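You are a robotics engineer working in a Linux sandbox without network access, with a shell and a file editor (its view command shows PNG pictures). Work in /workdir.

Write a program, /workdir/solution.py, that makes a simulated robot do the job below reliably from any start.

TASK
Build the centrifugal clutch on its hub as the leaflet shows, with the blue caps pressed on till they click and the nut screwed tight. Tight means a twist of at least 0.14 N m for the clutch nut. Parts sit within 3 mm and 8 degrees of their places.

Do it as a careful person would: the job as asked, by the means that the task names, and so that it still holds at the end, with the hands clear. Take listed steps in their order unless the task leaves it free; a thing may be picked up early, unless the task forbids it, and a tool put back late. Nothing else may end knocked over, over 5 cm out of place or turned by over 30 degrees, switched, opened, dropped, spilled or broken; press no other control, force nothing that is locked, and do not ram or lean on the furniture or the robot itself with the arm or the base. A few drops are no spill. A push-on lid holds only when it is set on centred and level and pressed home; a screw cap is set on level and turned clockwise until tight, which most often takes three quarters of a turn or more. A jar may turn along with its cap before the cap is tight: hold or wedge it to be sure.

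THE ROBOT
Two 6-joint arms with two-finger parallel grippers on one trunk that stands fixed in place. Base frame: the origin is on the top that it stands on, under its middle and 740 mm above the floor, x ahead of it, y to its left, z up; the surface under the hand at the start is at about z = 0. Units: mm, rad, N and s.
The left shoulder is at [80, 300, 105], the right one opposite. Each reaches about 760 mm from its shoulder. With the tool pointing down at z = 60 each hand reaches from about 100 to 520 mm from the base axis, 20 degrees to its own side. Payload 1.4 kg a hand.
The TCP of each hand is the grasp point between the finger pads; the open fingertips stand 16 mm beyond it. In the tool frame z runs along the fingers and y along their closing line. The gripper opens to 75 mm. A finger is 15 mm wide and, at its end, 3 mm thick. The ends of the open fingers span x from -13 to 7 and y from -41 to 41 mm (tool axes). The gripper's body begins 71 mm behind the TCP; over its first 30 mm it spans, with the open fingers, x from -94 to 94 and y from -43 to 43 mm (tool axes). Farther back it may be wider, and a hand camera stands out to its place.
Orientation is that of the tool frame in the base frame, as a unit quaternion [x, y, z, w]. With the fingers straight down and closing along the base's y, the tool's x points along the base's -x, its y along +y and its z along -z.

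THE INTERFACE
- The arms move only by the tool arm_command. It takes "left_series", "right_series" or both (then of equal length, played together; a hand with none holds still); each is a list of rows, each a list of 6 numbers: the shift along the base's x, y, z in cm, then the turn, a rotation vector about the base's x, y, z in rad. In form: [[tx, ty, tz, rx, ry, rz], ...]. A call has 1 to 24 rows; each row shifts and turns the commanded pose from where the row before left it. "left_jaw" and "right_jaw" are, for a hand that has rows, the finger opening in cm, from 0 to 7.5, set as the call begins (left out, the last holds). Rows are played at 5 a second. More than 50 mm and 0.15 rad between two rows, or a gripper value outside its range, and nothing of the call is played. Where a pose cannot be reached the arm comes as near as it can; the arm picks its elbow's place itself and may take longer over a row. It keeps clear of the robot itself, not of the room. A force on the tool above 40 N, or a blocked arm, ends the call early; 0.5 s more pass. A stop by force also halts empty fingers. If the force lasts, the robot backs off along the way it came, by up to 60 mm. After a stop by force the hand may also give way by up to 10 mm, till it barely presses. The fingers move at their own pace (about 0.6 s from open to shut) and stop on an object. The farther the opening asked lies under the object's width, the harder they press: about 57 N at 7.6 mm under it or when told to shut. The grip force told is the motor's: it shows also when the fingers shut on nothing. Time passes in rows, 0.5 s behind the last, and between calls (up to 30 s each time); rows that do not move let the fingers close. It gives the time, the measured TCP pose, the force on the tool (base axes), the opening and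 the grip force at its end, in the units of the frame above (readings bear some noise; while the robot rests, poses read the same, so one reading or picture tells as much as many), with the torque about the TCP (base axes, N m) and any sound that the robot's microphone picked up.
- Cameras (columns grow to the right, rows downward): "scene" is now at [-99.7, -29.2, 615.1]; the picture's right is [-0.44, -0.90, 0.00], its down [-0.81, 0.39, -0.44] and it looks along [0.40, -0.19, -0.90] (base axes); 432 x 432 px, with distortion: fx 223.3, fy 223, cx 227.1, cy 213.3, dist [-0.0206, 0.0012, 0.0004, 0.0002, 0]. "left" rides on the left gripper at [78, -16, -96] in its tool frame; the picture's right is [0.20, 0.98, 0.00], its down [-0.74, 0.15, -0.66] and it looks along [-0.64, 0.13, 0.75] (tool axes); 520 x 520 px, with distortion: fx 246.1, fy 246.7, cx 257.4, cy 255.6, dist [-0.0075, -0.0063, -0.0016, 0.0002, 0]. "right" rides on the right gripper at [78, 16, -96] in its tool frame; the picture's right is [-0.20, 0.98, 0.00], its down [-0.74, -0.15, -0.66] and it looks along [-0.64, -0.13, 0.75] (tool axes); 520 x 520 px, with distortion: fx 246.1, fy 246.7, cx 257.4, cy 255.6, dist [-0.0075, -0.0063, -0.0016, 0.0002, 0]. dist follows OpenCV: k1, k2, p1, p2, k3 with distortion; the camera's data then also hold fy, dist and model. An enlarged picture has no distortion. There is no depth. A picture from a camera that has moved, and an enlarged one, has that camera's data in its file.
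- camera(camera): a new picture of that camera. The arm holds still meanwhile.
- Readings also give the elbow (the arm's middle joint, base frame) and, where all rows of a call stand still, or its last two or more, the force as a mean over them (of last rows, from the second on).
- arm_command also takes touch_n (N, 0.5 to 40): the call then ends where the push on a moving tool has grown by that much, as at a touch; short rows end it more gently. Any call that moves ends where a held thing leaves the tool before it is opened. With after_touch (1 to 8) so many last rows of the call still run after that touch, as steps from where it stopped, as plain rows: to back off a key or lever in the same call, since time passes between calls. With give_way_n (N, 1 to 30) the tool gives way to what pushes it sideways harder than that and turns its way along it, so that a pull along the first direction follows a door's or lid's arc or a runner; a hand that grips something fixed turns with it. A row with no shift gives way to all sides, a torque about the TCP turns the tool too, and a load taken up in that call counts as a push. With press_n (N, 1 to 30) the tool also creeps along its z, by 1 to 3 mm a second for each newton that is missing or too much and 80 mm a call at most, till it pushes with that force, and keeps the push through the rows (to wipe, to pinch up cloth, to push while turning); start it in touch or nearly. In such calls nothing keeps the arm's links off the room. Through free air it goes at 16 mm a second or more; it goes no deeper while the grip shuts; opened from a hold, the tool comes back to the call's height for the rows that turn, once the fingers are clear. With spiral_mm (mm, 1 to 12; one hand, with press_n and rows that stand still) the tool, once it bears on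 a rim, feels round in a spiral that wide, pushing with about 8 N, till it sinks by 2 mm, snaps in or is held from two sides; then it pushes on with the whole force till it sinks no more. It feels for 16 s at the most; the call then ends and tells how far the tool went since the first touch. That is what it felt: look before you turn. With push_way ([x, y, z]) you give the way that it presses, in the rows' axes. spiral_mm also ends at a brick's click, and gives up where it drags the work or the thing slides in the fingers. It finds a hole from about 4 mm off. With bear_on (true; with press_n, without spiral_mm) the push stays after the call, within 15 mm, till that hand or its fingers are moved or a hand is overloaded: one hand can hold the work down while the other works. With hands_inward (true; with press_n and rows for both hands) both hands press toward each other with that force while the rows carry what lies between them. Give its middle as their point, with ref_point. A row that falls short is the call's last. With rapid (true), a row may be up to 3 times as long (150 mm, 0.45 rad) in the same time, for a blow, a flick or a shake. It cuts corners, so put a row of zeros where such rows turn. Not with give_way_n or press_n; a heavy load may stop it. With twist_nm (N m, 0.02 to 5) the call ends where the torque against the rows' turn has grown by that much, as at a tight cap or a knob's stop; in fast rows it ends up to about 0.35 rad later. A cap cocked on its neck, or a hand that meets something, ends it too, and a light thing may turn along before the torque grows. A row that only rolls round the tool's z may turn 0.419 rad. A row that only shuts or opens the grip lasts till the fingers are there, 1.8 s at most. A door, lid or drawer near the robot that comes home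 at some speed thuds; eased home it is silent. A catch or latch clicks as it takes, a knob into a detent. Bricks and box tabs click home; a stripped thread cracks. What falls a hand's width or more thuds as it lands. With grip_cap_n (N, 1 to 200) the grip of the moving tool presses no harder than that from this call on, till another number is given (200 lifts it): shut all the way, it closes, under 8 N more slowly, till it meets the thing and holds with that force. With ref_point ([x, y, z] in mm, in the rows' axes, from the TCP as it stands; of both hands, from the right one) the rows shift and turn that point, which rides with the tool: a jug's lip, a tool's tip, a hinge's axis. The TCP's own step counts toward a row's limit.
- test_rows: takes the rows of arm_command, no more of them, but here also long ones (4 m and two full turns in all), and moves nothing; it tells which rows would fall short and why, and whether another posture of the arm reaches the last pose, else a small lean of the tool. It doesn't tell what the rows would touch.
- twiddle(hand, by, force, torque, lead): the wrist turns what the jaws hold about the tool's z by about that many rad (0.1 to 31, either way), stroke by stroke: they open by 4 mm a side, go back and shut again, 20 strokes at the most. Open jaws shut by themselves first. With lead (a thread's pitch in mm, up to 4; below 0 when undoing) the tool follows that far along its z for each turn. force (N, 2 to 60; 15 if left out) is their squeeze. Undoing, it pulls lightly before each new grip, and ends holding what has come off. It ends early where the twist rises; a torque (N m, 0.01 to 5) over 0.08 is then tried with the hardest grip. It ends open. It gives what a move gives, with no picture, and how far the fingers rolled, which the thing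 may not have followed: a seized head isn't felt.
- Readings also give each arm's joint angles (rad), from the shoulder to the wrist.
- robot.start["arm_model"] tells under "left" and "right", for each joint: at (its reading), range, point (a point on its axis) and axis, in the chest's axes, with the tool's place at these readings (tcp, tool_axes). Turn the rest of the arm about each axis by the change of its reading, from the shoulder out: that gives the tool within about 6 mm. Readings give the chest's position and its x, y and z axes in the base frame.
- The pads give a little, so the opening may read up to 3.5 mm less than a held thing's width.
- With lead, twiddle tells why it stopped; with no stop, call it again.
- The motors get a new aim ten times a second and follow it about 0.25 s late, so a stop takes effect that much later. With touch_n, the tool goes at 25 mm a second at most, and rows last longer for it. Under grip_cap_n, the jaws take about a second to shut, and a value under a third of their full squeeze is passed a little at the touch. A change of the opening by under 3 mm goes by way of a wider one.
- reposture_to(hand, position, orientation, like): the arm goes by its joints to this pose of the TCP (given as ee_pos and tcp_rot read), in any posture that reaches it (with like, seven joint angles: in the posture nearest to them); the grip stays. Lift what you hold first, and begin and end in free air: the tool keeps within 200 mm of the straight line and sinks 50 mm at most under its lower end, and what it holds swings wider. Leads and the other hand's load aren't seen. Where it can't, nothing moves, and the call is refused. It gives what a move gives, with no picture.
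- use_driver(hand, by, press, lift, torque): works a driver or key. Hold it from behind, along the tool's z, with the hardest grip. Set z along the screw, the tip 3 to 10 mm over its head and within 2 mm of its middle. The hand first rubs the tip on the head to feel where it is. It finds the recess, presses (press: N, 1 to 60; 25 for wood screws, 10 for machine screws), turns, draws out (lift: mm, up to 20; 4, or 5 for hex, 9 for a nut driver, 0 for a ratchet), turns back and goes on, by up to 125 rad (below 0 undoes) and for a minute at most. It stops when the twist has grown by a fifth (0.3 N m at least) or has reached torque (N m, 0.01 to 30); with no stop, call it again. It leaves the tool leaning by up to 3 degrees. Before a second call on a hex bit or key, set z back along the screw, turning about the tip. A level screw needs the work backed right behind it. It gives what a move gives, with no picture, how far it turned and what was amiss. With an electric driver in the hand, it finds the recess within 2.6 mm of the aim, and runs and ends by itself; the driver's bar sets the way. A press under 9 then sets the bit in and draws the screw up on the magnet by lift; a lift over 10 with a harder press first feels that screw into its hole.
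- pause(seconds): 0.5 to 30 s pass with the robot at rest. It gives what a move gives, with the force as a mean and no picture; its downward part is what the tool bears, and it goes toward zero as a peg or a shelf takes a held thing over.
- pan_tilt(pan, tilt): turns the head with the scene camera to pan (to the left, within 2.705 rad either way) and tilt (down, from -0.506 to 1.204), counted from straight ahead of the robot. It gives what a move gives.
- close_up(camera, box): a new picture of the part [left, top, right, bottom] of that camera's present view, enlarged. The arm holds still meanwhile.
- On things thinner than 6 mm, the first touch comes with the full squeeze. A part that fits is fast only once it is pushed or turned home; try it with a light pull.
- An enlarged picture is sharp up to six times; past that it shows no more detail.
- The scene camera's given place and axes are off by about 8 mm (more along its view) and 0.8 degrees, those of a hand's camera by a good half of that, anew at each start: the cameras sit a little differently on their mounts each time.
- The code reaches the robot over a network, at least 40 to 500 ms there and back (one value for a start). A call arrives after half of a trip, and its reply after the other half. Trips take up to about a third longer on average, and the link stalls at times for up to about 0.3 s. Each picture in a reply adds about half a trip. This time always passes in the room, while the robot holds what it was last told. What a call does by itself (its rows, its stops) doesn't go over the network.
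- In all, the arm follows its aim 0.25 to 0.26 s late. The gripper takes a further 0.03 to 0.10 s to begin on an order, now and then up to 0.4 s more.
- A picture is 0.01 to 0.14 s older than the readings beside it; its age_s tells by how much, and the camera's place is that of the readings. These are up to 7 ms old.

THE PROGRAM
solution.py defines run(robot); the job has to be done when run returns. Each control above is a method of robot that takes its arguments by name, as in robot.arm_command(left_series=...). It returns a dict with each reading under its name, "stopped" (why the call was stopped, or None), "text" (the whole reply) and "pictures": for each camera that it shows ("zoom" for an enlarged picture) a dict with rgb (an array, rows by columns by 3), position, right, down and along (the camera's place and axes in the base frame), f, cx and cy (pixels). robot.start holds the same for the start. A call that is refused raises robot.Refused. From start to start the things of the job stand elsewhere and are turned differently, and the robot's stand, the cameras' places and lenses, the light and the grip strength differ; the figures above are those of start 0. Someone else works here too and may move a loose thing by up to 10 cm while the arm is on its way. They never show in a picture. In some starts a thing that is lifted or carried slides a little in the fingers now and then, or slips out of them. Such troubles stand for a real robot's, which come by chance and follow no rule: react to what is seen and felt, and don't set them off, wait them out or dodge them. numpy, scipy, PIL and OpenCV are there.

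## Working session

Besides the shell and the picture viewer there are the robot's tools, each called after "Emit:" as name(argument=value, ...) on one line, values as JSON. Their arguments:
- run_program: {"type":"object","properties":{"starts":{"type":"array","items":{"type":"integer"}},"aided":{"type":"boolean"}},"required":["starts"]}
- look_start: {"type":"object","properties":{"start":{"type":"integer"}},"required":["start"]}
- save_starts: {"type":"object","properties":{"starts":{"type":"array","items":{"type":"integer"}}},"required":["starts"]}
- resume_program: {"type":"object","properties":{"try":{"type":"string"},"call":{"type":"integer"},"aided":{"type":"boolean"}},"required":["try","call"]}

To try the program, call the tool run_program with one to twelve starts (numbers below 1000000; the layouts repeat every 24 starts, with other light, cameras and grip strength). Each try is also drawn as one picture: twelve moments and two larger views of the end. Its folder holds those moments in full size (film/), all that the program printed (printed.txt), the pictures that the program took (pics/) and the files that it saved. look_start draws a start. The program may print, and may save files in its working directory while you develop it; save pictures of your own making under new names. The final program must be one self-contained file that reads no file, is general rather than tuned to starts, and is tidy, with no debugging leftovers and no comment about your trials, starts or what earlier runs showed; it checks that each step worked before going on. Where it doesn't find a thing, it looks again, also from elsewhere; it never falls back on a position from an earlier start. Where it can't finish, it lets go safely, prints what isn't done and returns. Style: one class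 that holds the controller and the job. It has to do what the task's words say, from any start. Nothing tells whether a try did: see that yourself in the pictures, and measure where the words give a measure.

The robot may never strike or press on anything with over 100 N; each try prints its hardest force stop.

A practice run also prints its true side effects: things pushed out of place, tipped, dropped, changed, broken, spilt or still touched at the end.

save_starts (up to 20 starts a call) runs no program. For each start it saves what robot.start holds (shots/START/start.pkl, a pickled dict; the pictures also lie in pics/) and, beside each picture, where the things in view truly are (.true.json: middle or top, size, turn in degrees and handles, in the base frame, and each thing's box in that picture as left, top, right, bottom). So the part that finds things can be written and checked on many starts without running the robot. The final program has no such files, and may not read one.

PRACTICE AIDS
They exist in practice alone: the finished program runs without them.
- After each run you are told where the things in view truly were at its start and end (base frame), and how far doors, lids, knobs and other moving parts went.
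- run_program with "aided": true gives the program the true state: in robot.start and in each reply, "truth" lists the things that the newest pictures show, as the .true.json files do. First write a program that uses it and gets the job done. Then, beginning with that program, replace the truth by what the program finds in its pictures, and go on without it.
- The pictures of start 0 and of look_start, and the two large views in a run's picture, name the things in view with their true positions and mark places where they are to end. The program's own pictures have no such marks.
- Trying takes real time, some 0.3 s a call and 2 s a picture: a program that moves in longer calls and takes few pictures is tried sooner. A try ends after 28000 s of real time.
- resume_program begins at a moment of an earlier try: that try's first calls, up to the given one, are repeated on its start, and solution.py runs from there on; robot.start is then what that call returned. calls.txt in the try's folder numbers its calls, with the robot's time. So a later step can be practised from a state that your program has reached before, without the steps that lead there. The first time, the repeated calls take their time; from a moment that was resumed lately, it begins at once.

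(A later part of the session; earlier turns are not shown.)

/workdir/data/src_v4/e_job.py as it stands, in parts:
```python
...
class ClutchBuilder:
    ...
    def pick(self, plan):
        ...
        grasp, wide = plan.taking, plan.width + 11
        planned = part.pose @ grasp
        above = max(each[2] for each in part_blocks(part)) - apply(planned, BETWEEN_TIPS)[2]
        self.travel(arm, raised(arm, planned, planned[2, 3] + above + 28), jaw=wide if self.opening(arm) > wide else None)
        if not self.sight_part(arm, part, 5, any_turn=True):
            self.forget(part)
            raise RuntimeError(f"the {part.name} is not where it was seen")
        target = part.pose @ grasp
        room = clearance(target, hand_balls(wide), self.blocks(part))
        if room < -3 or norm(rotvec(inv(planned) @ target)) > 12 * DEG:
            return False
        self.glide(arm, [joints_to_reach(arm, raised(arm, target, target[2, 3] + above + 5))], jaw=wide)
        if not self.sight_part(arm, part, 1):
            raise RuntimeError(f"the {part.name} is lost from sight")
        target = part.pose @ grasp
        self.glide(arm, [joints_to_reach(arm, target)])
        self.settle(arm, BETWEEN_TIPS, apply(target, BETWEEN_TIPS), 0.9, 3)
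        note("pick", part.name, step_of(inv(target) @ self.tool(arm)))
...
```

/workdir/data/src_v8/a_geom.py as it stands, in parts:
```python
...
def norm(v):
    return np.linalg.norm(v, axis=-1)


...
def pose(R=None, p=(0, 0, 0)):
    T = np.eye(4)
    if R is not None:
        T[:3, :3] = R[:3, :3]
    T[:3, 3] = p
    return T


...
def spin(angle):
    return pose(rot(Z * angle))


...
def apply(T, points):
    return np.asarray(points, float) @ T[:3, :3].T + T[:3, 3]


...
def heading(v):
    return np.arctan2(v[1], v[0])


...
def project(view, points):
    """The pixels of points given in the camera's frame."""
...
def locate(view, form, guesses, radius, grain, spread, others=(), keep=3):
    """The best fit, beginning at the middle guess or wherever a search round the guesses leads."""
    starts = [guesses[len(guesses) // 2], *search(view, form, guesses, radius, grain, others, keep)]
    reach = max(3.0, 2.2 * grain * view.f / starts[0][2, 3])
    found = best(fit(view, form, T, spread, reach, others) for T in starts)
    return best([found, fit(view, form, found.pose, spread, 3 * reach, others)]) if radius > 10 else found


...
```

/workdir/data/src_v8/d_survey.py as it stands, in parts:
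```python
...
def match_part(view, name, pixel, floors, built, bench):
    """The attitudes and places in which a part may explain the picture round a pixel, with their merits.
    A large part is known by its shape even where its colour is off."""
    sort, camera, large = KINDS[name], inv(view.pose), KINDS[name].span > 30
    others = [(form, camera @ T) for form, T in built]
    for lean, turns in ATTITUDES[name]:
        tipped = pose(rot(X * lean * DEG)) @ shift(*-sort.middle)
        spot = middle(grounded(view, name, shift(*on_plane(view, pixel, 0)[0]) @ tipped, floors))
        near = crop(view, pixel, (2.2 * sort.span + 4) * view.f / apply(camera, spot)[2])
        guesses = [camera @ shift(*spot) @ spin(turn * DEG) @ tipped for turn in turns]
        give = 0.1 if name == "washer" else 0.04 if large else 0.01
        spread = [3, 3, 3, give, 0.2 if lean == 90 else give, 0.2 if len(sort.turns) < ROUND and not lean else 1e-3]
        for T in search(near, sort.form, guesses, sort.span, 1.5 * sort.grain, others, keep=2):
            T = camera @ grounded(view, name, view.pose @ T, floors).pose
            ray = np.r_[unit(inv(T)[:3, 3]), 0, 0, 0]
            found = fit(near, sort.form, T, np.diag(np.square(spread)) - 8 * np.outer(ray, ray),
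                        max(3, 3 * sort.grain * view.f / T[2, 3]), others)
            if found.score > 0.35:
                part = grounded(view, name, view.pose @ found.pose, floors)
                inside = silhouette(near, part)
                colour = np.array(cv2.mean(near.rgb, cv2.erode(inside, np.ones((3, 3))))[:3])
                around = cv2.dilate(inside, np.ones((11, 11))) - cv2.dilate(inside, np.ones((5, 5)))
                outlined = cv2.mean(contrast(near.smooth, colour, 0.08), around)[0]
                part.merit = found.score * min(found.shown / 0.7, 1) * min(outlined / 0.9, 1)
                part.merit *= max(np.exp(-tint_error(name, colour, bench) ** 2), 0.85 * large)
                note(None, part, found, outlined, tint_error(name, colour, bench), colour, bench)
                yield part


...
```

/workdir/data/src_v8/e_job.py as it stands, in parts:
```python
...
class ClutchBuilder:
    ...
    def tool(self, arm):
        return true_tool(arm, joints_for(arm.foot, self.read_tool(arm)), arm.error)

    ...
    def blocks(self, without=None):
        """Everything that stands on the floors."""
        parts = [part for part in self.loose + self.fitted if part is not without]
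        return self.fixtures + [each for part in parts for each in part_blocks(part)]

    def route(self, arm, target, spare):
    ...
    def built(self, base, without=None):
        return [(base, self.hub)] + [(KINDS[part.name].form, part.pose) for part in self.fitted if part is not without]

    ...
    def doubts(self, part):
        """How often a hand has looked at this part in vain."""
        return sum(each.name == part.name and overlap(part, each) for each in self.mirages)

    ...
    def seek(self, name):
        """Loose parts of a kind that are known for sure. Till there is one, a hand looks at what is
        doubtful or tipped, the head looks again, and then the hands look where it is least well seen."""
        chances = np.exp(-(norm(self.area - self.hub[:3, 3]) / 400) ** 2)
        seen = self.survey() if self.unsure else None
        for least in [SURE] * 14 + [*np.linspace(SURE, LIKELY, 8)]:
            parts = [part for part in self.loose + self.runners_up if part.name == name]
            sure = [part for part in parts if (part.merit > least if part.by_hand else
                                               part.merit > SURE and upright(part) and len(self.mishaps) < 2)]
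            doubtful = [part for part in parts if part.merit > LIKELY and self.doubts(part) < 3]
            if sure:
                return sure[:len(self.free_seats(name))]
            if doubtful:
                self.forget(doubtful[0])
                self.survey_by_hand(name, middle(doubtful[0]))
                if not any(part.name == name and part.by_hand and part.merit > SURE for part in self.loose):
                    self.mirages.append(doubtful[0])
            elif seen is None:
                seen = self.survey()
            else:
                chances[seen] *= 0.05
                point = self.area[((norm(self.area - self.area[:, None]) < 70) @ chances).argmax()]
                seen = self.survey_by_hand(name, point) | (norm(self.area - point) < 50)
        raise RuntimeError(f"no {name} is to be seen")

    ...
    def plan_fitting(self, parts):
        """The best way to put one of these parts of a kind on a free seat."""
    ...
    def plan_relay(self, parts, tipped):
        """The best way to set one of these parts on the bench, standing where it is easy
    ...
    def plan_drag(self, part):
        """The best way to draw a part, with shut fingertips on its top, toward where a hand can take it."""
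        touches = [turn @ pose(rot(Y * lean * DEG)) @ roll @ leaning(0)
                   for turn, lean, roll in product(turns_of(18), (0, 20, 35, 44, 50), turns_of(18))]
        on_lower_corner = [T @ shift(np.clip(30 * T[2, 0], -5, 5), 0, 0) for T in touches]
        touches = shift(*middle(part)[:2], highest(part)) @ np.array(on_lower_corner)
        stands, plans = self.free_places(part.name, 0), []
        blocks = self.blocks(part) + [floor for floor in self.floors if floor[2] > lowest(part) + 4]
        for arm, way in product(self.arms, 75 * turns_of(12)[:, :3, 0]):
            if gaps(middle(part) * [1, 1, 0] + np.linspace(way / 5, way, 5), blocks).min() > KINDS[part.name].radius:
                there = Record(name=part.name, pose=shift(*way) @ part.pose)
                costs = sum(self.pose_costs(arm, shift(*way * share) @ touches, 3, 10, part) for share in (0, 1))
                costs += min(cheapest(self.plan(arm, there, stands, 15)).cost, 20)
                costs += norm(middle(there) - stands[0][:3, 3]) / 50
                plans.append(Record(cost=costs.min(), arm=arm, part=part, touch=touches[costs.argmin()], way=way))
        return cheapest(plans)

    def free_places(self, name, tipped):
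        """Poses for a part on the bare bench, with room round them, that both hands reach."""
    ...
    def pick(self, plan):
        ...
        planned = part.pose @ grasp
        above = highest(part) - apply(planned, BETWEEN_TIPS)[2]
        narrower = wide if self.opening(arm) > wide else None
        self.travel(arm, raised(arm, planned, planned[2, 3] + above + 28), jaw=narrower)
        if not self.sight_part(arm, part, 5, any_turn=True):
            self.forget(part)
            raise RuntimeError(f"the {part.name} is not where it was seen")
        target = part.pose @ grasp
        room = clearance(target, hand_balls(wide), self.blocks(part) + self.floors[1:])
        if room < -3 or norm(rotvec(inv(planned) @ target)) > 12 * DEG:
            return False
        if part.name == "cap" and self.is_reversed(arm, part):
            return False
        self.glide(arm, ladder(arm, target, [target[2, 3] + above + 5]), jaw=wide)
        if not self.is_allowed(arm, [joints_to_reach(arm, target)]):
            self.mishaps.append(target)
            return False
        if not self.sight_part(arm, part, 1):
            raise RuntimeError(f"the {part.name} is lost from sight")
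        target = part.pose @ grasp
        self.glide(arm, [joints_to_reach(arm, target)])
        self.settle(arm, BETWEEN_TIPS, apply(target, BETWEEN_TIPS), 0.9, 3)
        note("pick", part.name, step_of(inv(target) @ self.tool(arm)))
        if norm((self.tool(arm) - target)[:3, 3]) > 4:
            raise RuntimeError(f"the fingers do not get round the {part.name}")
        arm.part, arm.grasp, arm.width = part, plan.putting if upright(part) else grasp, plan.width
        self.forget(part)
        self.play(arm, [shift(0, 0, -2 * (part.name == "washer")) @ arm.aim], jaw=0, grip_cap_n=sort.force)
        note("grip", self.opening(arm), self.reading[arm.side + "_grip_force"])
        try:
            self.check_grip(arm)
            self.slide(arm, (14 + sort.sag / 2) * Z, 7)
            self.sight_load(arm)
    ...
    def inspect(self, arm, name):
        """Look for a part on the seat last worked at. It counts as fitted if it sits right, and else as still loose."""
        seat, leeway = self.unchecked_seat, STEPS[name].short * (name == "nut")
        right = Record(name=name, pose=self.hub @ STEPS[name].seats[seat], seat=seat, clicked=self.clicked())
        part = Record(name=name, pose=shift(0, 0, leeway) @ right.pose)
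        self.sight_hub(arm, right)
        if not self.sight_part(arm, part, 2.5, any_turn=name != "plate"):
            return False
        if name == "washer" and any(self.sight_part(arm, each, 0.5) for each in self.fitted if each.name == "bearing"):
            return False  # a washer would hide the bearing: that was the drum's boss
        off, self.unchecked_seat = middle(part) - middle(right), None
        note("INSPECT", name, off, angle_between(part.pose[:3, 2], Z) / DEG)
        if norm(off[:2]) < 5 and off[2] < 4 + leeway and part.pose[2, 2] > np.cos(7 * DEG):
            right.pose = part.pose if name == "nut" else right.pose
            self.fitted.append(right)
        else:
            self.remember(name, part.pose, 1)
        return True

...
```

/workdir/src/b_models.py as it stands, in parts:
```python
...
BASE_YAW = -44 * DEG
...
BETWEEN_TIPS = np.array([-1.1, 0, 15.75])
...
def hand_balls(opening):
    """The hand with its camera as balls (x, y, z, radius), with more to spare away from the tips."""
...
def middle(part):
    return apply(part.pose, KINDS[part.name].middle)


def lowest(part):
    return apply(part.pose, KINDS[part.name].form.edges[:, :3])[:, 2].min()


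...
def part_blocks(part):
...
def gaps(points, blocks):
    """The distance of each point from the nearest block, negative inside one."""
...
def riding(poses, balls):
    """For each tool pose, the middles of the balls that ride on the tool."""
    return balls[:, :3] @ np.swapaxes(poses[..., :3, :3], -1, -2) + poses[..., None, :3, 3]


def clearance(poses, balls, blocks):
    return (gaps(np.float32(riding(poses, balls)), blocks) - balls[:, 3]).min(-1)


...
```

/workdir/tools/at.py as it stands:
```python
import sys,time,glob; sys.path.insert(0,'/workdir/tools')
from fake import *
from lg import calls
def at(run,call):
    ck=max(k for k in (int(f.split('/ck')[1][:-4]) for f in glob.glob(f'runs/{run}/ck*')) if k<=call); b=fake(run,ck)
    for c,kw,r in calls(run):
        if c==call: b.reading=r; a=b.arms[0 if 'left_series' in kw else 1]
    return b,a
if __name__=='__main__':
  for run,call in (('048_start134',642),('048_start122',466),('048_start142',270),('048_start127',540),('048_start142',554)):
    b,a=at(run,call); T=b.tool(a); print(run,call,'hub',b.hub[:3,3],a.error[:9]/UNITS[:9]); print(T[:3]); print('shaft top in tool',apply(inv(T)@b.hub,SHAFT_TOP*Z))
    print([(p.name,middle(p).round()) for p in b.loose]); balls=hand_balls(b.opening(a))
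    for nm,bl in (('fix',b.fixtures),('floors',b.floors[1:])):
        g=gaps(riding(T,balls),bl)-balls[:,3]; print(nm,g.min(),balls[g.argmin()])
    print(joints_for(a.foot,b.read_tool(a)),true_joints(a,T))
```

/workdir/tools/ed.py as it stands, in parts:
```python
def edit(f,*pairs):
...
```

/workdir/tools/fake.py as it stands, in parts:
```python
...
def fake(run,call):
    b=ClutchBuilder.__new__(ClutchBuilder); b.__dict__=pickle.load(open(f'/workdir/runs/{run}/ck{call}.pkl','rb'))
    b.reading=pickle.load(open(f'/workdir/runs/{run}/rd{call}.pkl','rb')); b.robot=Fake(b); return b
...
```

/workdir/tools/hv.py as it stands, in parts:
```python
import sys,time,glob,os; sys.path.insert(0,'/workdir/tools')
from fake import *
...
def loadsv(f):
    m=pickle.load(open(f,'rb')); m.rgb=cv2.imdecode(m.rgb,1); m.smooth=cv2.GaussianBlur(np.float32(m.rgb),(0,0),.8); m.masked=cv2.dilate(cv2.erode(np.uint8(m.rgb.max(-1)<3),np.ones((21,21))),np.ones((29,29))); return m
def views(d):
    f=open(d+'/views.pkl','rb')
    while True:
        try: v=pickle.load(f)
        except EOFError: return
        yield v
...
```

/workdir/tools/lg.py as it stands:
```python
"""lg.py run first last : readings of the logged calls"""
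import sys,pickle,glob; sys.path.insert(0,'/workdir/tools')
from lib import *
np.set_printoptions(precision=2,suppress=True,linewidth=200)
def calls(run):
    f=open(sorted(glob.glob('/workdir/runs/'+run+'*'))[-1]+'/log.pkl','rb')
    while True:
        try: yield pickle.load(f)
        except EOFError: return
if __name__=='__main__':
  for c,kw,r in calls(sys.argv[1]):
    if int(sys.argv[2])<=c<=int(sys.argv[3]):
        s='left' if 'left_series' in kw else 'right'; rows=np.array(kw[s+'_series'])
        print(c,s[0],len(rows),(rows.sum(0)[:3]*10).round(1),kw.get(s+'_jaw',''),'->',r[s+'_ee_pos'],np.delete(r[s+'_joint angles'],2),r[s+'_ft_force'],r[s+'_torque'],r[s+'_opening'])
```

View /workdir/view/m.png

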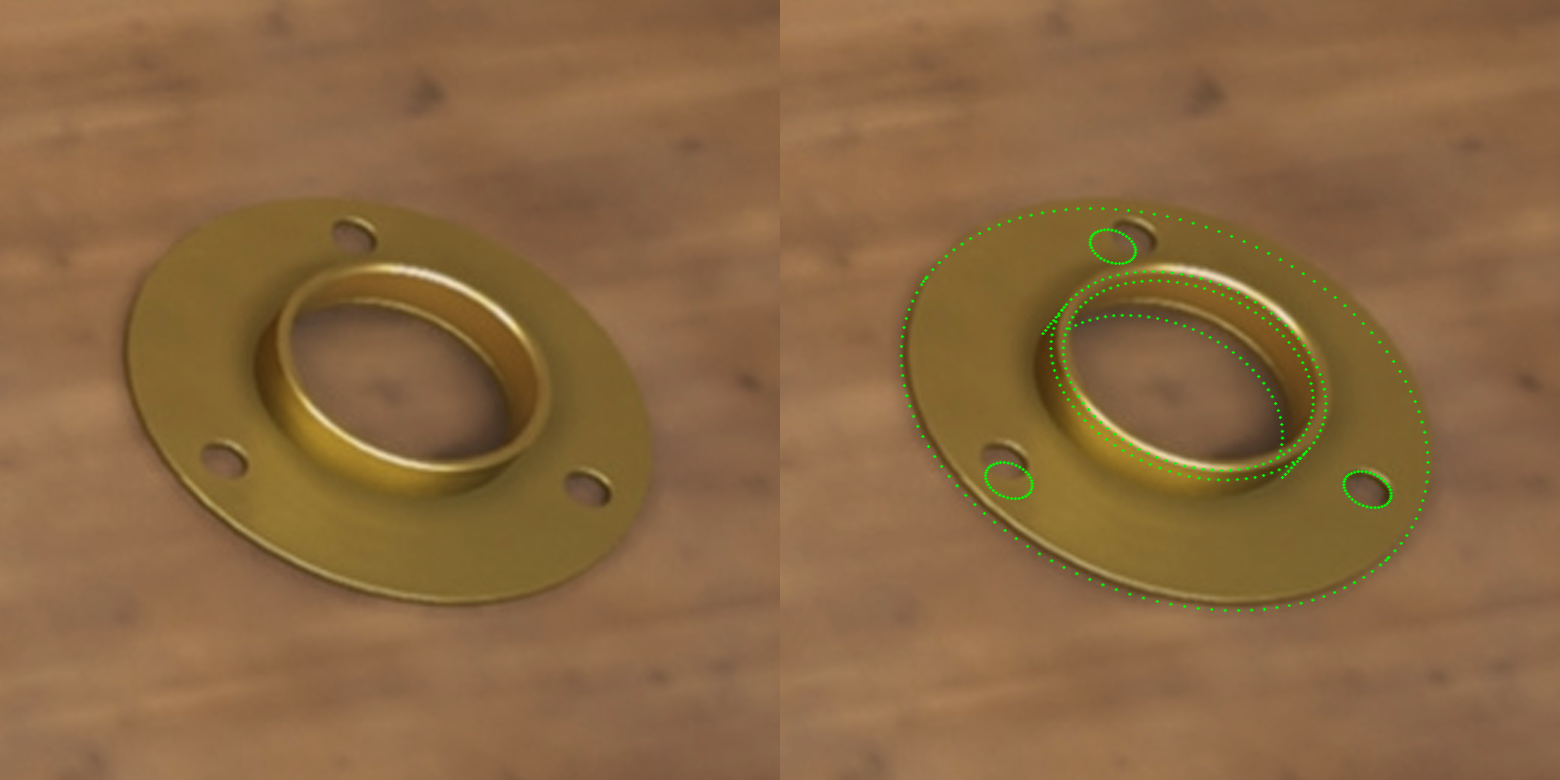

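```bash
cd /workdir && cat > /tmp/p.py <<'E'
import sys; sys.path.insert(0,'/workdir/tools')
from hv import *
R={'plate':[],'drum':[],'shoe':[]}; t=time.time()
for d in sorted(glob.glob('runs/05[23]*')+glob.glob('runs/04[78]*')):
    f=min(glob.glob(d+'/sv*'),key=lambda f:int(f.split('/sv')[1][:-4])); m=loadsv(f)
    ck=sorted(int(f.split('/ck')[1][:-4]) for f in glob.glob(d+'/ck*'))[1]; b=fake(d[5:],ck)
    bench=np.median(m.rgb[m.masked==0],0)
    for p in b.loose:
        if p.name in R:
            R[p.name].append(max([f.merit for f in match_part(m,p.name,project(m,apply(inv(m.pose),middle(p)))+[7,-5],b.floors,b.built(JIG),bench)],default=0))
for k,v in R.items(): print(k,np.mean(v).round(3),np.sort(v)[:14])
print(time.time()-t)
E
python3 /tmp/p.py; cat > /tmp/e.py <<'E'
import sys; sys.path.insert(0,'/workdir/tools')
from ed import edit
edit('src/d_survey.py','''            found = fit(near, sort.form, T, np.diag(np.square(spread)) - 8 * np.outer(ray, ray),
                        max(3, 3 * sort.grain * view.f / T[2, 3]), others)
''','''            leeway = np.diag(np.square(spread)) - 8 * np.outer(ray, ray)
            found = fit(near, sort.form, T, leeway, max(3, 3 * sort.grain * view.f / T[2, 3]), others)
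            if large and found.score > 0.3:
                nearby = [found.pose @ spin(turn * DEG) for turn in range(-8, 9, 2)]
                found = locate(near, sort.form, nearby, 6, 0.7, leeway, others)
''')
E
python3 /tmp/e.py; python3 /tmp/p.py
```

```text
plate 0.864 [0.47 0.57 0.73 0.73 0.74 0.74 0.76 0.8  0.85 0.85 0.86 0.86 0.87 0.87]
drum 0.79 [0.64 0.64 0.65 0.76 0.76 0.76 0.76 0.77 0.77 0.77 0.77 0.78 0.78 0.78]
shoe 0.867 [0.67 0.71 0.73 0.74 0.75 0.76 0.76 0.76 0.76 0.77 0.77 0.77 0.77 0.77]
55.925408363342285
plate 0.878 [0.57 0.73 0.74 0.74 0.76 0.8  0.85 0.85 0.86 0.86 0.86 0.86 0.87 0.88]
drum 0.8 [0.74 0.76 0.76 0.76 0.76 0.77 0.77 0.77 0.77 0.77 0.78 0.78 0.79 0.79]
shoe 0.869 [0.67 0.71 0.73 0.74 0.76 0.76 0.76 0.77 0.77 0.77 0.77 0.77 0.77 0.77]
126.43299317359924
```

```bash
cd /workdir && sed -i 's/if large and found.score > 0.3:/if large and 0.3 < found.score < 0.75:/' src/d_survey.py; for a in "223 349 354" "225 604 609" "228 518 523"; do set -- $a; python3 tools/lg.py 053_start$1 $2 $3 | cut -c1-175; echo; done; grep -h " pick " runs/05[23]*/trace.txt | tr -d '[]' | awk '{n++; z=$6; if(z>2.5)a++; if(z<-2.5)b++; if($4*$4+$5*$5>4)c++}END{print n,a,b,c}'
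```

```text
349 r 3 [  0.1   3.  -26.9] 4.05 -> [444.8, -44.5, 34.9] [0.54 0.88 0.91 1.35 1.7  1.24] [0.0, -0.5, 0.4] [0.02, 0.01, 0.02] 40.2
351 r 3 [  0.5  -1.1 -13.3]  -> [445.2, -45.3, 20.7] [0.54 0.89 0.94 1.32 1.7  1.24] [-0.1, -0.5, 1.4] [0.02, 0.05, 0.03] 40.2
352 r 1 [-0.6 -0.5  0.6]  -> [445.2, -45.3, 20.7] [0.54 0.89 0.94 1.32 1.7  1.24] [0.1, 0.0, 0.2] [-0.01, 0.02, 0.03] 40.2
353 r 1 [-0.6 -0.5  0.5]  -> [444.5, -46.3, 17.9] [0.54 0.89 0.96 1.3  1.7  1.24] [8.2, 5.8, 1.6] [0.02, 0.09, 0.0] 40.2
354 r 1 [-0.1  0.5  2.8]  -> [442.9, -46.7, 17.6] [0.54 0.89 0.96 1.31 1.7  1.24] [-0.1, 0.3, -1.2] [-0.01, -0.03, 0.07] 40.2

606 l 3 [  0.1   0.4 -15. ]  -> [194.0, 285.7, 25.1] [ 0.28 -0.44  2.55  1.06  1.46 -1.35] [-2.2, -1.1, 11.2] [-0.06, -0.32, -0.07] 30.1
607 l 1 [-0.9  0.1 -4. ]  -> [193.4, 285.9, 24.2] [ 0.29 -0.44  2.56  1.05  1.46 -1.34] [-0.4, -2.0, 15.6] [-0.08, -0.24, -0.04] 30.1
608 l 1 [-0.4 -0.2 -3.9]  -> [193.2, 285.5, 23.7] [ 0.3  -0.44  2.56  1.04  1.47 -1.34] [-1.9, -0.5, 18.8] [0.01, -0.36, -0.06] 29.9
609 l 1 [-0.2  0.2 -3.5]  -> [193.3, 285.6, 23.6] [ 0.29 -0.44  2.56  1.04  1.47 -1.34] [-1.7, -2.4, 22.4] [0.0, -0.5, -0.08] 29.9

518 l 3 [  4.2  -0.  -24.4] 3.38 -> [385.9, -67.7, 82.8] [0.74 0.8  0.9  1.31 1.52 1.48] [-2.4, 1.4, -0.9] [0.0, -0.02, -0.03] 33.4
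520 l 3 [  0.4  -0.7 -26.7]  -> [386.1, -68.0, 50.3] [0.74 0.81 1.01 1.2  1.52 1.48] [2.2, -2.4, -0.1] [-0.02, 0.07, 0.0] 33.4
521 l 1 [2.2 0.4 4. ]  -> [389.0, -68.3, 59.0] [0.74 0.8  0.98 1.22 1.52 1.48] [-5.5, 4.3, -2.9] [-0.07, -0.03, 0.02] 33.4
522 l 1 [-0.2  1.  -1.9]  -> [390.3, -68.1, 58.6] [0.73 0.8  0.98 1.21 1.52 1.47] [0.6, -0.3, 0.1] [-0.01, 0.05, 0.04] 33.4
523 l 1 [-1.2  1.  -1.5]  -> [388.1, -65.1, 51.8] [0.73 0.8  1.01 1.2  1.52 1.47] [3.0, -3.0, 0.6] [-0.02, 0.0, 0.02] 33.4

457 4 4 6
```

```bash
cd /workdir && tools/v.sh 053_start225 2 520 602 605; cat > /tmp/k.py <<'E'
import sys; sys.path.insert(0,'/workdir/tools')
from at import *
b,a=at('053_start225',609); T=b.tool(a); balls=hand_balls(30); print(T[:3],apply(T,BETWEEN_TIPS))
for nm,bl in (('fix',b.fixtures),('floors',b.floors[1:])):
    g=gaps(riding(T,balls),bl)-balls[:,3]; print(nm,g.min(),balls[g.argmin()])
print([(p.name,middle(p).round(1)) for p in b.loose],b.hub[:3,3],heading(b.hub[:,0])/DEG, apply(inv(b.hub@spin(BASE_YAW)),middle(b.loose[0])))
E
python3 /tmp/k.py; awk '$1>=598 && $1<=640' runs/053_start225/trace.txt | grep -v lag | cut -c1-110 | head -20; sed -n 12,15p src/b_models.py;  sed -n 95,97p src/b_models.py
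```

```text
[[  0.06   1.    -0.01 192.86]
 [  0.99  -0.06  -0.11 293.99]
 [ -0.11  -0.01  -0.99  25.39]] [192.57 291.15   9.86]
fix 21.45035424598745 [  4.67  23.26 -14.     1.15]
floors -0.09273501755452274 [ 4.72 17.84 15.75  0.56]
[('nut', array([193. , 293.3,   7.5]))] [311.35  80.86   0.  ] 44.10764297993305 [-117.97  212.68    7.52]
598 sight 2.5 0.55 0.92 [1.3 1.1 3.4 -0.3 1.3 -0.0]
599 sight 0.6 0.20 0.24 [1.5 -4.6 1.0 0.5 0.4 -0.0]
599 INSPECT washer [0.2 1.6 3.3] 1.34
599 CK t=1066 clock 925.60
599 PLAN nut 2.17 2.17
600 TEXT test_rows every row is in reach
602 sight 5.1 0.96 1.00 [-2.0 -1.4 0.6 0.1 0.4 -0.9]
604 TEXT test_rows every row is in reach
605 sight 1.5 0.88 1.00 [0.3 0.4 -0.0 0.2 -0.0 0.3]
609 pick nut [-0.8 0.3 -4.2 -0.2 0.3 -0.6]
609 TROUBLE the fingers do not get round the nut
612 TEXT test_rows every row is in reach
629 SURVEY 1 
629 PLAN nut 2.26 2.26
630 TEXT test_rows every row is in reach
632 sight 5.1 0.88 1.00 [-2.0 -0.6 0.8 0.3 0.4 0.0]
634 TEXT test_rows every row is in reach
635 sight 1.5 0.87 1.00 [-0.1 0.1 0.1 -0.2 -0.0 -0.0]
639 pick nut [0.8 1.5 1.1 -0.8 -0.2 0.2]
640 grip 18.30 39.80
STUDS = [*[(x, y, 5.5, 12) for x in (-61.4, 61.4) for y in (-61.4, 61.4)],
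         *[(x, y, 3.6, 10.5) for x in (-92.7, 68.7) for y in (137.8, 335)],
         *[(x, y, radius, 16) for x, radius in ((-11.5, 2.3), (-70.3, 3.3)) for y in (211.3, 261.7, 312)]]

    "washer": kind(WASHER, 14, 2.9, ROUND, 0.6, 28, 0.2, CENTRED, 30),
    "nut": kind(NUT, 11, 15, 6, 0.6, 19, 5, CENTRED, 45),
}
```

View /workdir/view/m.png

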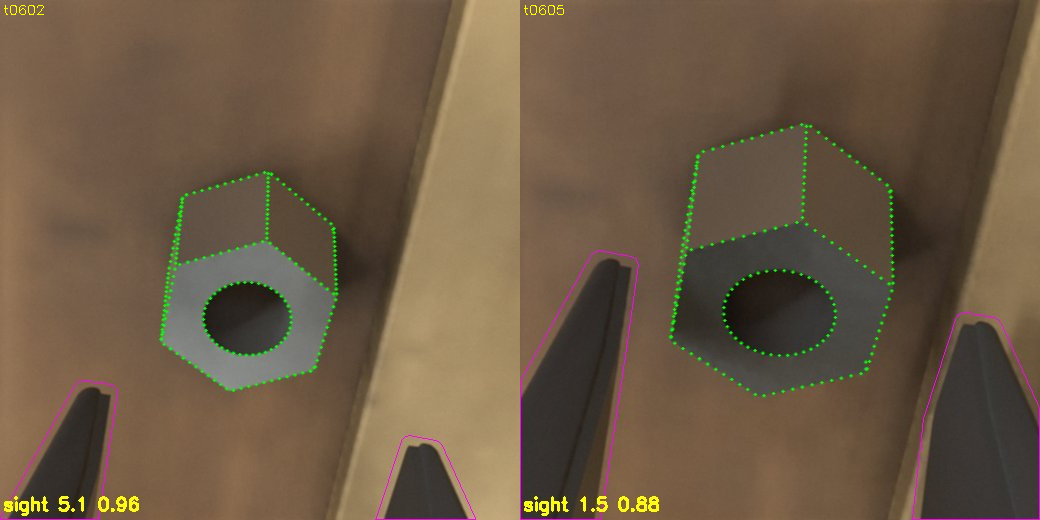

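```bash
cd /workdir && cat > /tmp/e.py <<'E'
import sys; sys.path.insert(0,'/workdir/tools')
from ed import edit
edit('src/e_job.py','''        """Everything that stands on the floors."""
        parts = [part for part in self.loose + self.fitted if part is not without]
        return self.fixtures + [each for part in parts for each in part_blocks(part)]
''','''        """Everything that stands on the floors but for one part, and the floors that rise beside that part."""
        parts = [part for part in self.loose + self.fitted if part is not without]
        ledges = [floor for floor in self.floors if without and floor[2] > lowest(without) + 4]
        return self.fixtures + ledges + [each for part in parts for each in part_blocks(part)]
''','''        stands, plans = self.free_places(part.name, 0), []
        blocks = self.blocks(part) + [floor for floor in self.floors if floor[2] > lowest(part) + 4]
''','''        stands, blocks, plans = self.free_places(part.name, 0), self.blocks(part), []
''','''        room = clearance(target, hand_balls(wide), self.blocks(part) + self.floors[1:])
''','''        room = clearance(target, hand_balls(wide), self.blocks(part))
''','''        for least in [SURE] * 14 + [*np.linspace(SURE, LIKELY, 8)]:
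''','''        for looks in range(24):
            hinted, least = np.interp(looks, [1, 7], [LIKELY, FAINT]), np.interp(looks, [14, 22], [SURE, LIKELY])
''','''if part.merit > LIKELY and self.doubts(part) < 3]''','''if part.merit > hinted and self.doubts(part) < 3]''',
'''        if norm((self.tool(arm) - target)[:3, 3]) > 4:
''','''        if norm((self.tool(arm) - target)[:3, 3] + Z) > 5:
''')
E
python3 /tmp/e.py; for n in bush damper shoe plate cap bearing washer nut; do echo -n "$n: "; grep -h "INSPECT $n" runs/05[23]*/trace.txt runs/04[78]*/trace.txt | tr -d '[]' | awk '{print $6}' | sort -g | awk '{a[NR]=$1}END{printf "z %s %s .. %s .. %s %s %s ", a[1],a[2],a[int(NR/2)],a[NR-2],a[NR-1],a[NR]}';  grep -h "INSPECT $n" runs/05[23]*/trace.txt runs/04[78]*/trace.txt | tr -d '[]' | awk '{printf "%.1f\n", sqrt($4*$4+$5*$5)}' | sort -g | tail -3 | tr '\n' ' '; echo; done; cat > /tmp/s.py <<'E'
import sys; sys.path.insert(0,'/workdir/tools')
from hv import *
from collections import defaultdict
R=defaultdict(list)
for d in sorted(glob.glob('runs/05[23]*')):
    for v in views(d): R[v['name'],v['tag'].split()[0]].append(v['found'].score)
for k,v in sorted(R.items()): v=np.sort(v); print(k,len(v),'%.2f'%np.median(v),v[v>.3][:7])
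E
python3 /tmp/s.py
```

```text
bush: z 0.5 0.6 .. 1.3 .. 1.9 1.9 2.5 1.2 1.2 1.3 
damper: z -1.1 -0.2 .. 0.8 .. 1.5 1.5 1.6 1.0 1.2 7.8 
shoe: z -0.7 -0.6 .. -0.2 .. 0.3 0.4 0.5 1.6 1.6 1.8 
plate: z 0.3 0.5 .. 0.6 .. 0.7 0.7 0.9 0.7 0.8 0.8 
cap: z 0.8 1.3 .. 2.0 .. 2.4 2.5 2.5 0.6 0.6 0.6 
bearing: z 0.3 0.3 .. 0.8 .. 1.8 2.0 2.0 0.9 0.9 1.1 
washer: z 1.5 1.8 .. 2.3 .. 2.5 2.6 3.3 0.9 1.1 1.6 
nut: z 8.7 9.1 .. 9.5 .. 10.0 10.1 10.2 0.6 0.6 0.6 
('bearing', 'load') 53 0.77 [0.69 0.7  0.71 0.72 0.72 0.73 0.73]
('bearing', 'sight') 106 0.78 [0.59 0.62 0.68 0.7  0.72 0.72 0.72]
('bush', 'load') 149 0.88 [0.71 0.75 0.76 0.78 0.79 0.79 0.8 ]
('bush', 'sight') 229 0.89 [0.56 0.61 0.73 0.74 0.76 0.8  0.81]
('cap', 'load') 146 0.91 [0.78 0.81 0.81 0.82 0.83 0.83 0.84]
('cap', 'sight') 227 0.89 [0.59 0.67 0.68 0.68 0.72 0.72 0.73]
('damper', 'load') 162 0.68 [0.55 0.56 0.57 0.57 0.57 0.58 0.58]
('damper', 'sight') 232 0.77 [0.52 0.52 0.53 0.53 0.55 0.55 0.55]
('drum', 'load') 75 0.64 [0.43 0.5  0.51 0.52 0.53 0.53 0.54]
('drum', 'sight') 78 0.70 [0.62 0.63 0.63 0.64 0.64 0.65 0.65]
('hub', 'fingers') 48 0.83 [0.76 0.78 0.79 0.8  0.8  0.8  0.81]
('hub', 'jig') 24 0.84 [0.8  0.81 0.81 0.82 0.82 0.82 0.82]
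('hub', 'sight') 1371 0.85 [0.63 0.64 0.69 0.7  0.7  0.72 0.72]
('nut', 'load') 54 0.84 [0.74 0.75 0.76 0.78 0.78 0.79 0.79]
('nut', 'sight') 353 0.84 [0.72 0.76 0.76 0.76 0.77 0.78 0.78]
('plate', 'load') 72 0.82 [0.72 0.76 0.76 0.77 0.77 0.77 0.77]
('plate', 'sight') 69 0.85 [0.68 0.68 0.7  0.71 0.72 0.76 0.78]
('shoe', 'load') 239 0.80 [0.66 0.67 0.68 0.68 0.7  0.71 0.71]
('shoe', 'sight') 266 0.87 [0.72 0.74 0.75 0.75 0.76 0.77 0.78]
('washer', 'load') 50 0.81 [0.57 0.62 0.76 0.77 0.78 0.78 0.78]
('washer', 'sight') 74 0.82 [0.55 0.65 0.74 0.78 0.78 0.78 0.79]
```

```bash
cd /workdir && sed -n '/^BUSH/,/^NUT/p;/^STEPS/,/^$/p' src/b_models.py; grep -n "^SHAFT_TOP\|^DISC_TOP\|^SPINDLE" -A2 src/b_models.py | cut -c1-140; cat runs/05[23]*/trace.txt | awk '$2=="settled"{n=0;s++} $2=="lowered"{n++} $2=="INSPECT"{c[$3" lowered="n" hovers="s]++; s=0} END{for(k in c)print k,c[k]}' | sort; grep -h -A3 "pick washer" runs/05[23]*/trace.txt | grep -E "grip|load" | tr -d '[]' | awk '$2=="grip"{g+=$3;m++} $2=="load"{x+=$5;y+=$6;z+=$7;n++}END{print g/m,x/n,y/n,z/n}'
```

```text
BUSH = sleeve(6.0, 16.15, 1.0, 5.19, 0.7, 4.33)
DAMPER = sleeve(6.02, 13.55, 0.85, 4.93, 1.1, 2.83)
CAP = sleeve(6.64, 10.03, 1.1, 5.66, 0, 4.45, closed=True)
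WASHER = sleeve(13.97, 2.94, 0.55, 13.56, 0.2, 6.0)
BEARING = join(tube(11.43, 0, 48.1), *[rim(r, z) for r in (11.52, 8.3) for z in (0, 48.1)],
               *[rim(11.4, z) for z in (4.2, 21.9, 26.2, 43.9)])
NUT = join(prism(polar(11.07, 60 * np.arange(6) * DEG), 0, 15, 1), rim(5.25, 15), rim(5.25, 0))
STEPS = {name: Record(seats=seats, entries=entries, short=short) for name, seats, entries, short in [
    ("bush", ON_PINS @ shift(PIN_CIRCLE, 0, DISC_TOP), [LONG_PIN_TOP], 0),
    ("damper", ON_PINS @ spin(60 * DEG) @ shift(PIN_CIRCLE, 0, DISC_TOP), [SHORT_PIN_TOP], 0),
    ("shoe", ON_PINS @ shift(0, 0, DISC_TOP), [55.1], 8.5),
    ("plate", [shift(0, 0, 55.1)], [LONG_PIN_TOP], 0),
    ("cap", ON_PINS @ shift(PIN_CIRCLE, 0, 57.5), [LONG_PIN_TOP], 3),
    ("bearing", [shift(0, 0, 41.3)], [SHAFT_TOP, 89], 0),
    ("drum", [shift(0, 0, 41.3)], [89.4, 58], 0),
    ("washer", [shift(0, 0, 89.3)], [SHAFT_TOP], 4),
    ("nut", [shift(0, 0, 92.4)], [SHAFT_TOP], 9),
]}
PITCH = 1.5
TIGHT = 0.3  # N m: twice what the nut needs, as the torque is only reckoned from the motors

7:DISC_TOP, LONG_PIN_TOP, SHORT_PIN_TOP, SHAFT_TOP = 39.1, 65.9, 52.9, 103.9
8-
9-# The jig: the hub's red base, the peg board beside it with its two rails, and what sticks out of them.
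--
98:SPINDLE = spindle_shape()
99-HUB = join(SPINDLE, slab(*BASE))
100-JIG = join(HUB, slab(*BOARD))
bearing lowered=3 hovers=1 23
bush lowered=2 hovers=1 71
bush lowered=3 hovers=1 1
cap lowered=2 hovers=1 67
cap lowered=3 hovers=1 2
damper lowered=2 hovers=1 64
damper lowered=2 hovers=2 4
damper lowered=2 hovers=3 3
damper lowered=3 hovers=2 1
drum lowered=3 hovers=1 23
nut lowered=1 hovers=1 7
nut lowered=1 hovers=2 1
nut lowered=2 hovers=1 3
nut lowered=3 hovers=1 12
plate lowered=2 hovers=1 21
plate lowered=2 hovers=2 2
shoe lowered=2 hovers=1 54
shoe lowered=2 hovers=2 4
shoe lowered=2 hovers=4 1
shoe lowered=3 hovers=1 6
shoe lowered=4 hovers=1 5
shoe lowered=4 hovers=3 1
washer lowered=2 hovers=1 23
26.652 -0.02 -0.032 0.504
```

```bash
cd /workdir && cat > /tmp/e.py <<'E'
import sys; sys.path.insert(0,'/workdir/tools')
from ed import edit
edit('src/e_job.py','''STEPS[name].short * (name == "nut")''','''STEPS[name].short * (name in ("washer", "nut"))''')
E
python3 /tmp/e.py; python3 tools/plantest.py 2>&1 | sed -E 's/( [lr])+ / /g; s/hub [^ ]* stroke//' | cut -c1-170; cat > /tmp/k.py <<'E'
import sys; sys.path.insert(0,'/workdir/tools')
from fake import *
for run,ck,n in (('052_start172',339,'shoe'),('053_start225',599,'nut')):
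    b=fake(run,ck); ps=[p for p in b.loose if p.name==n]
    for pl in (b.plan_fitting(ps),b.plan_relay(ps,0)): print(pl.cost,clearance(pl.part.pose@pl.taking,hand_balls(pl.width+11),b.floors[1:]))
E
python3 /tmp/k.py; cp -r src data/src_v9
```

```text
1  44/0: bearing 4.2 6s
0  0/44: shoe 4.6 washer0>0 relay 4.9<5.4 13s
3  44/0: damper 5.8 7s
2  19/44: bush90>0 relay 2.7<inf shoe 4.6 16s
5  44/44: bush0>0 relay 4.3<5.1 nut0>0 relay 2.4<inf 7s
6  0/45: cap0>0 relay 2.6<4.1 bearing 4.8 7s
7  0/44: bush90>0 relay 2.7<inf bush90>0 relay 6.5<inf bearing 5.2 nut0>0 relay 5.9<inf 15s
8  0/44: damper0>0 relay 4.2<4.4 shoe0>0 relay 5.1<inf nut0>0 relay 2.4<inf 13s
10  0/45: cap90>0 relay 5.0<inf 9s
11  44/14: damper 6.2 7s
9  44/0: damper90>90 relay 9.6<inf damper90>0 relay 3.1<inf cap180>90 relay 7.0<inf cap90>0 relay 3.5<inf nut0>0 relay 5.7<10.2 22s
13  0/44: washer 4.9 6s
14  45/0: shoe0>0 relay 5.8<6.1 12s
12  44/0: bush90>0 relay 5.2<inf shoe0>0 relay 4.2<inf cap180>90 relay 8.1<inf cap90>0 relay 3.5<inf 26s
15  41/44: shoe0>0 relay 4.9<inf 13s
16  0/44: shoe 4.1 cap0>0 relay 2.8<5.5 13s
18  44/0: 6s
17  0/44: damper90>0 relay 3.3<inf 11s
20  37/44: bearing 4.3 6s
21  0/45: bearing0>0 relay 5.1<7.1 nut0>0 relay 2.5<inf 7s
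19  31/44: bush90>0 relay 4.0<inf damper90>90 relay 7.6<inf damper90>0 relay 3.7<inf 19s
23  0/45: damper90>0 relay 7.5<inf shoe0>0 relay 12.8<inf bearing0>0 relay 5.0<7.1 nut0>0 relay 2.4<inf 17s
22  0/44: shoe 4.8 shoe0>0 relay 7.8<inf 20s
10.247622458024853 -0.09956054609926035
9.149368648108396 0.7094976432928295
8.517689640840716 -0.9242860127608881
3.5815889495268367 2.6915366697023666
```

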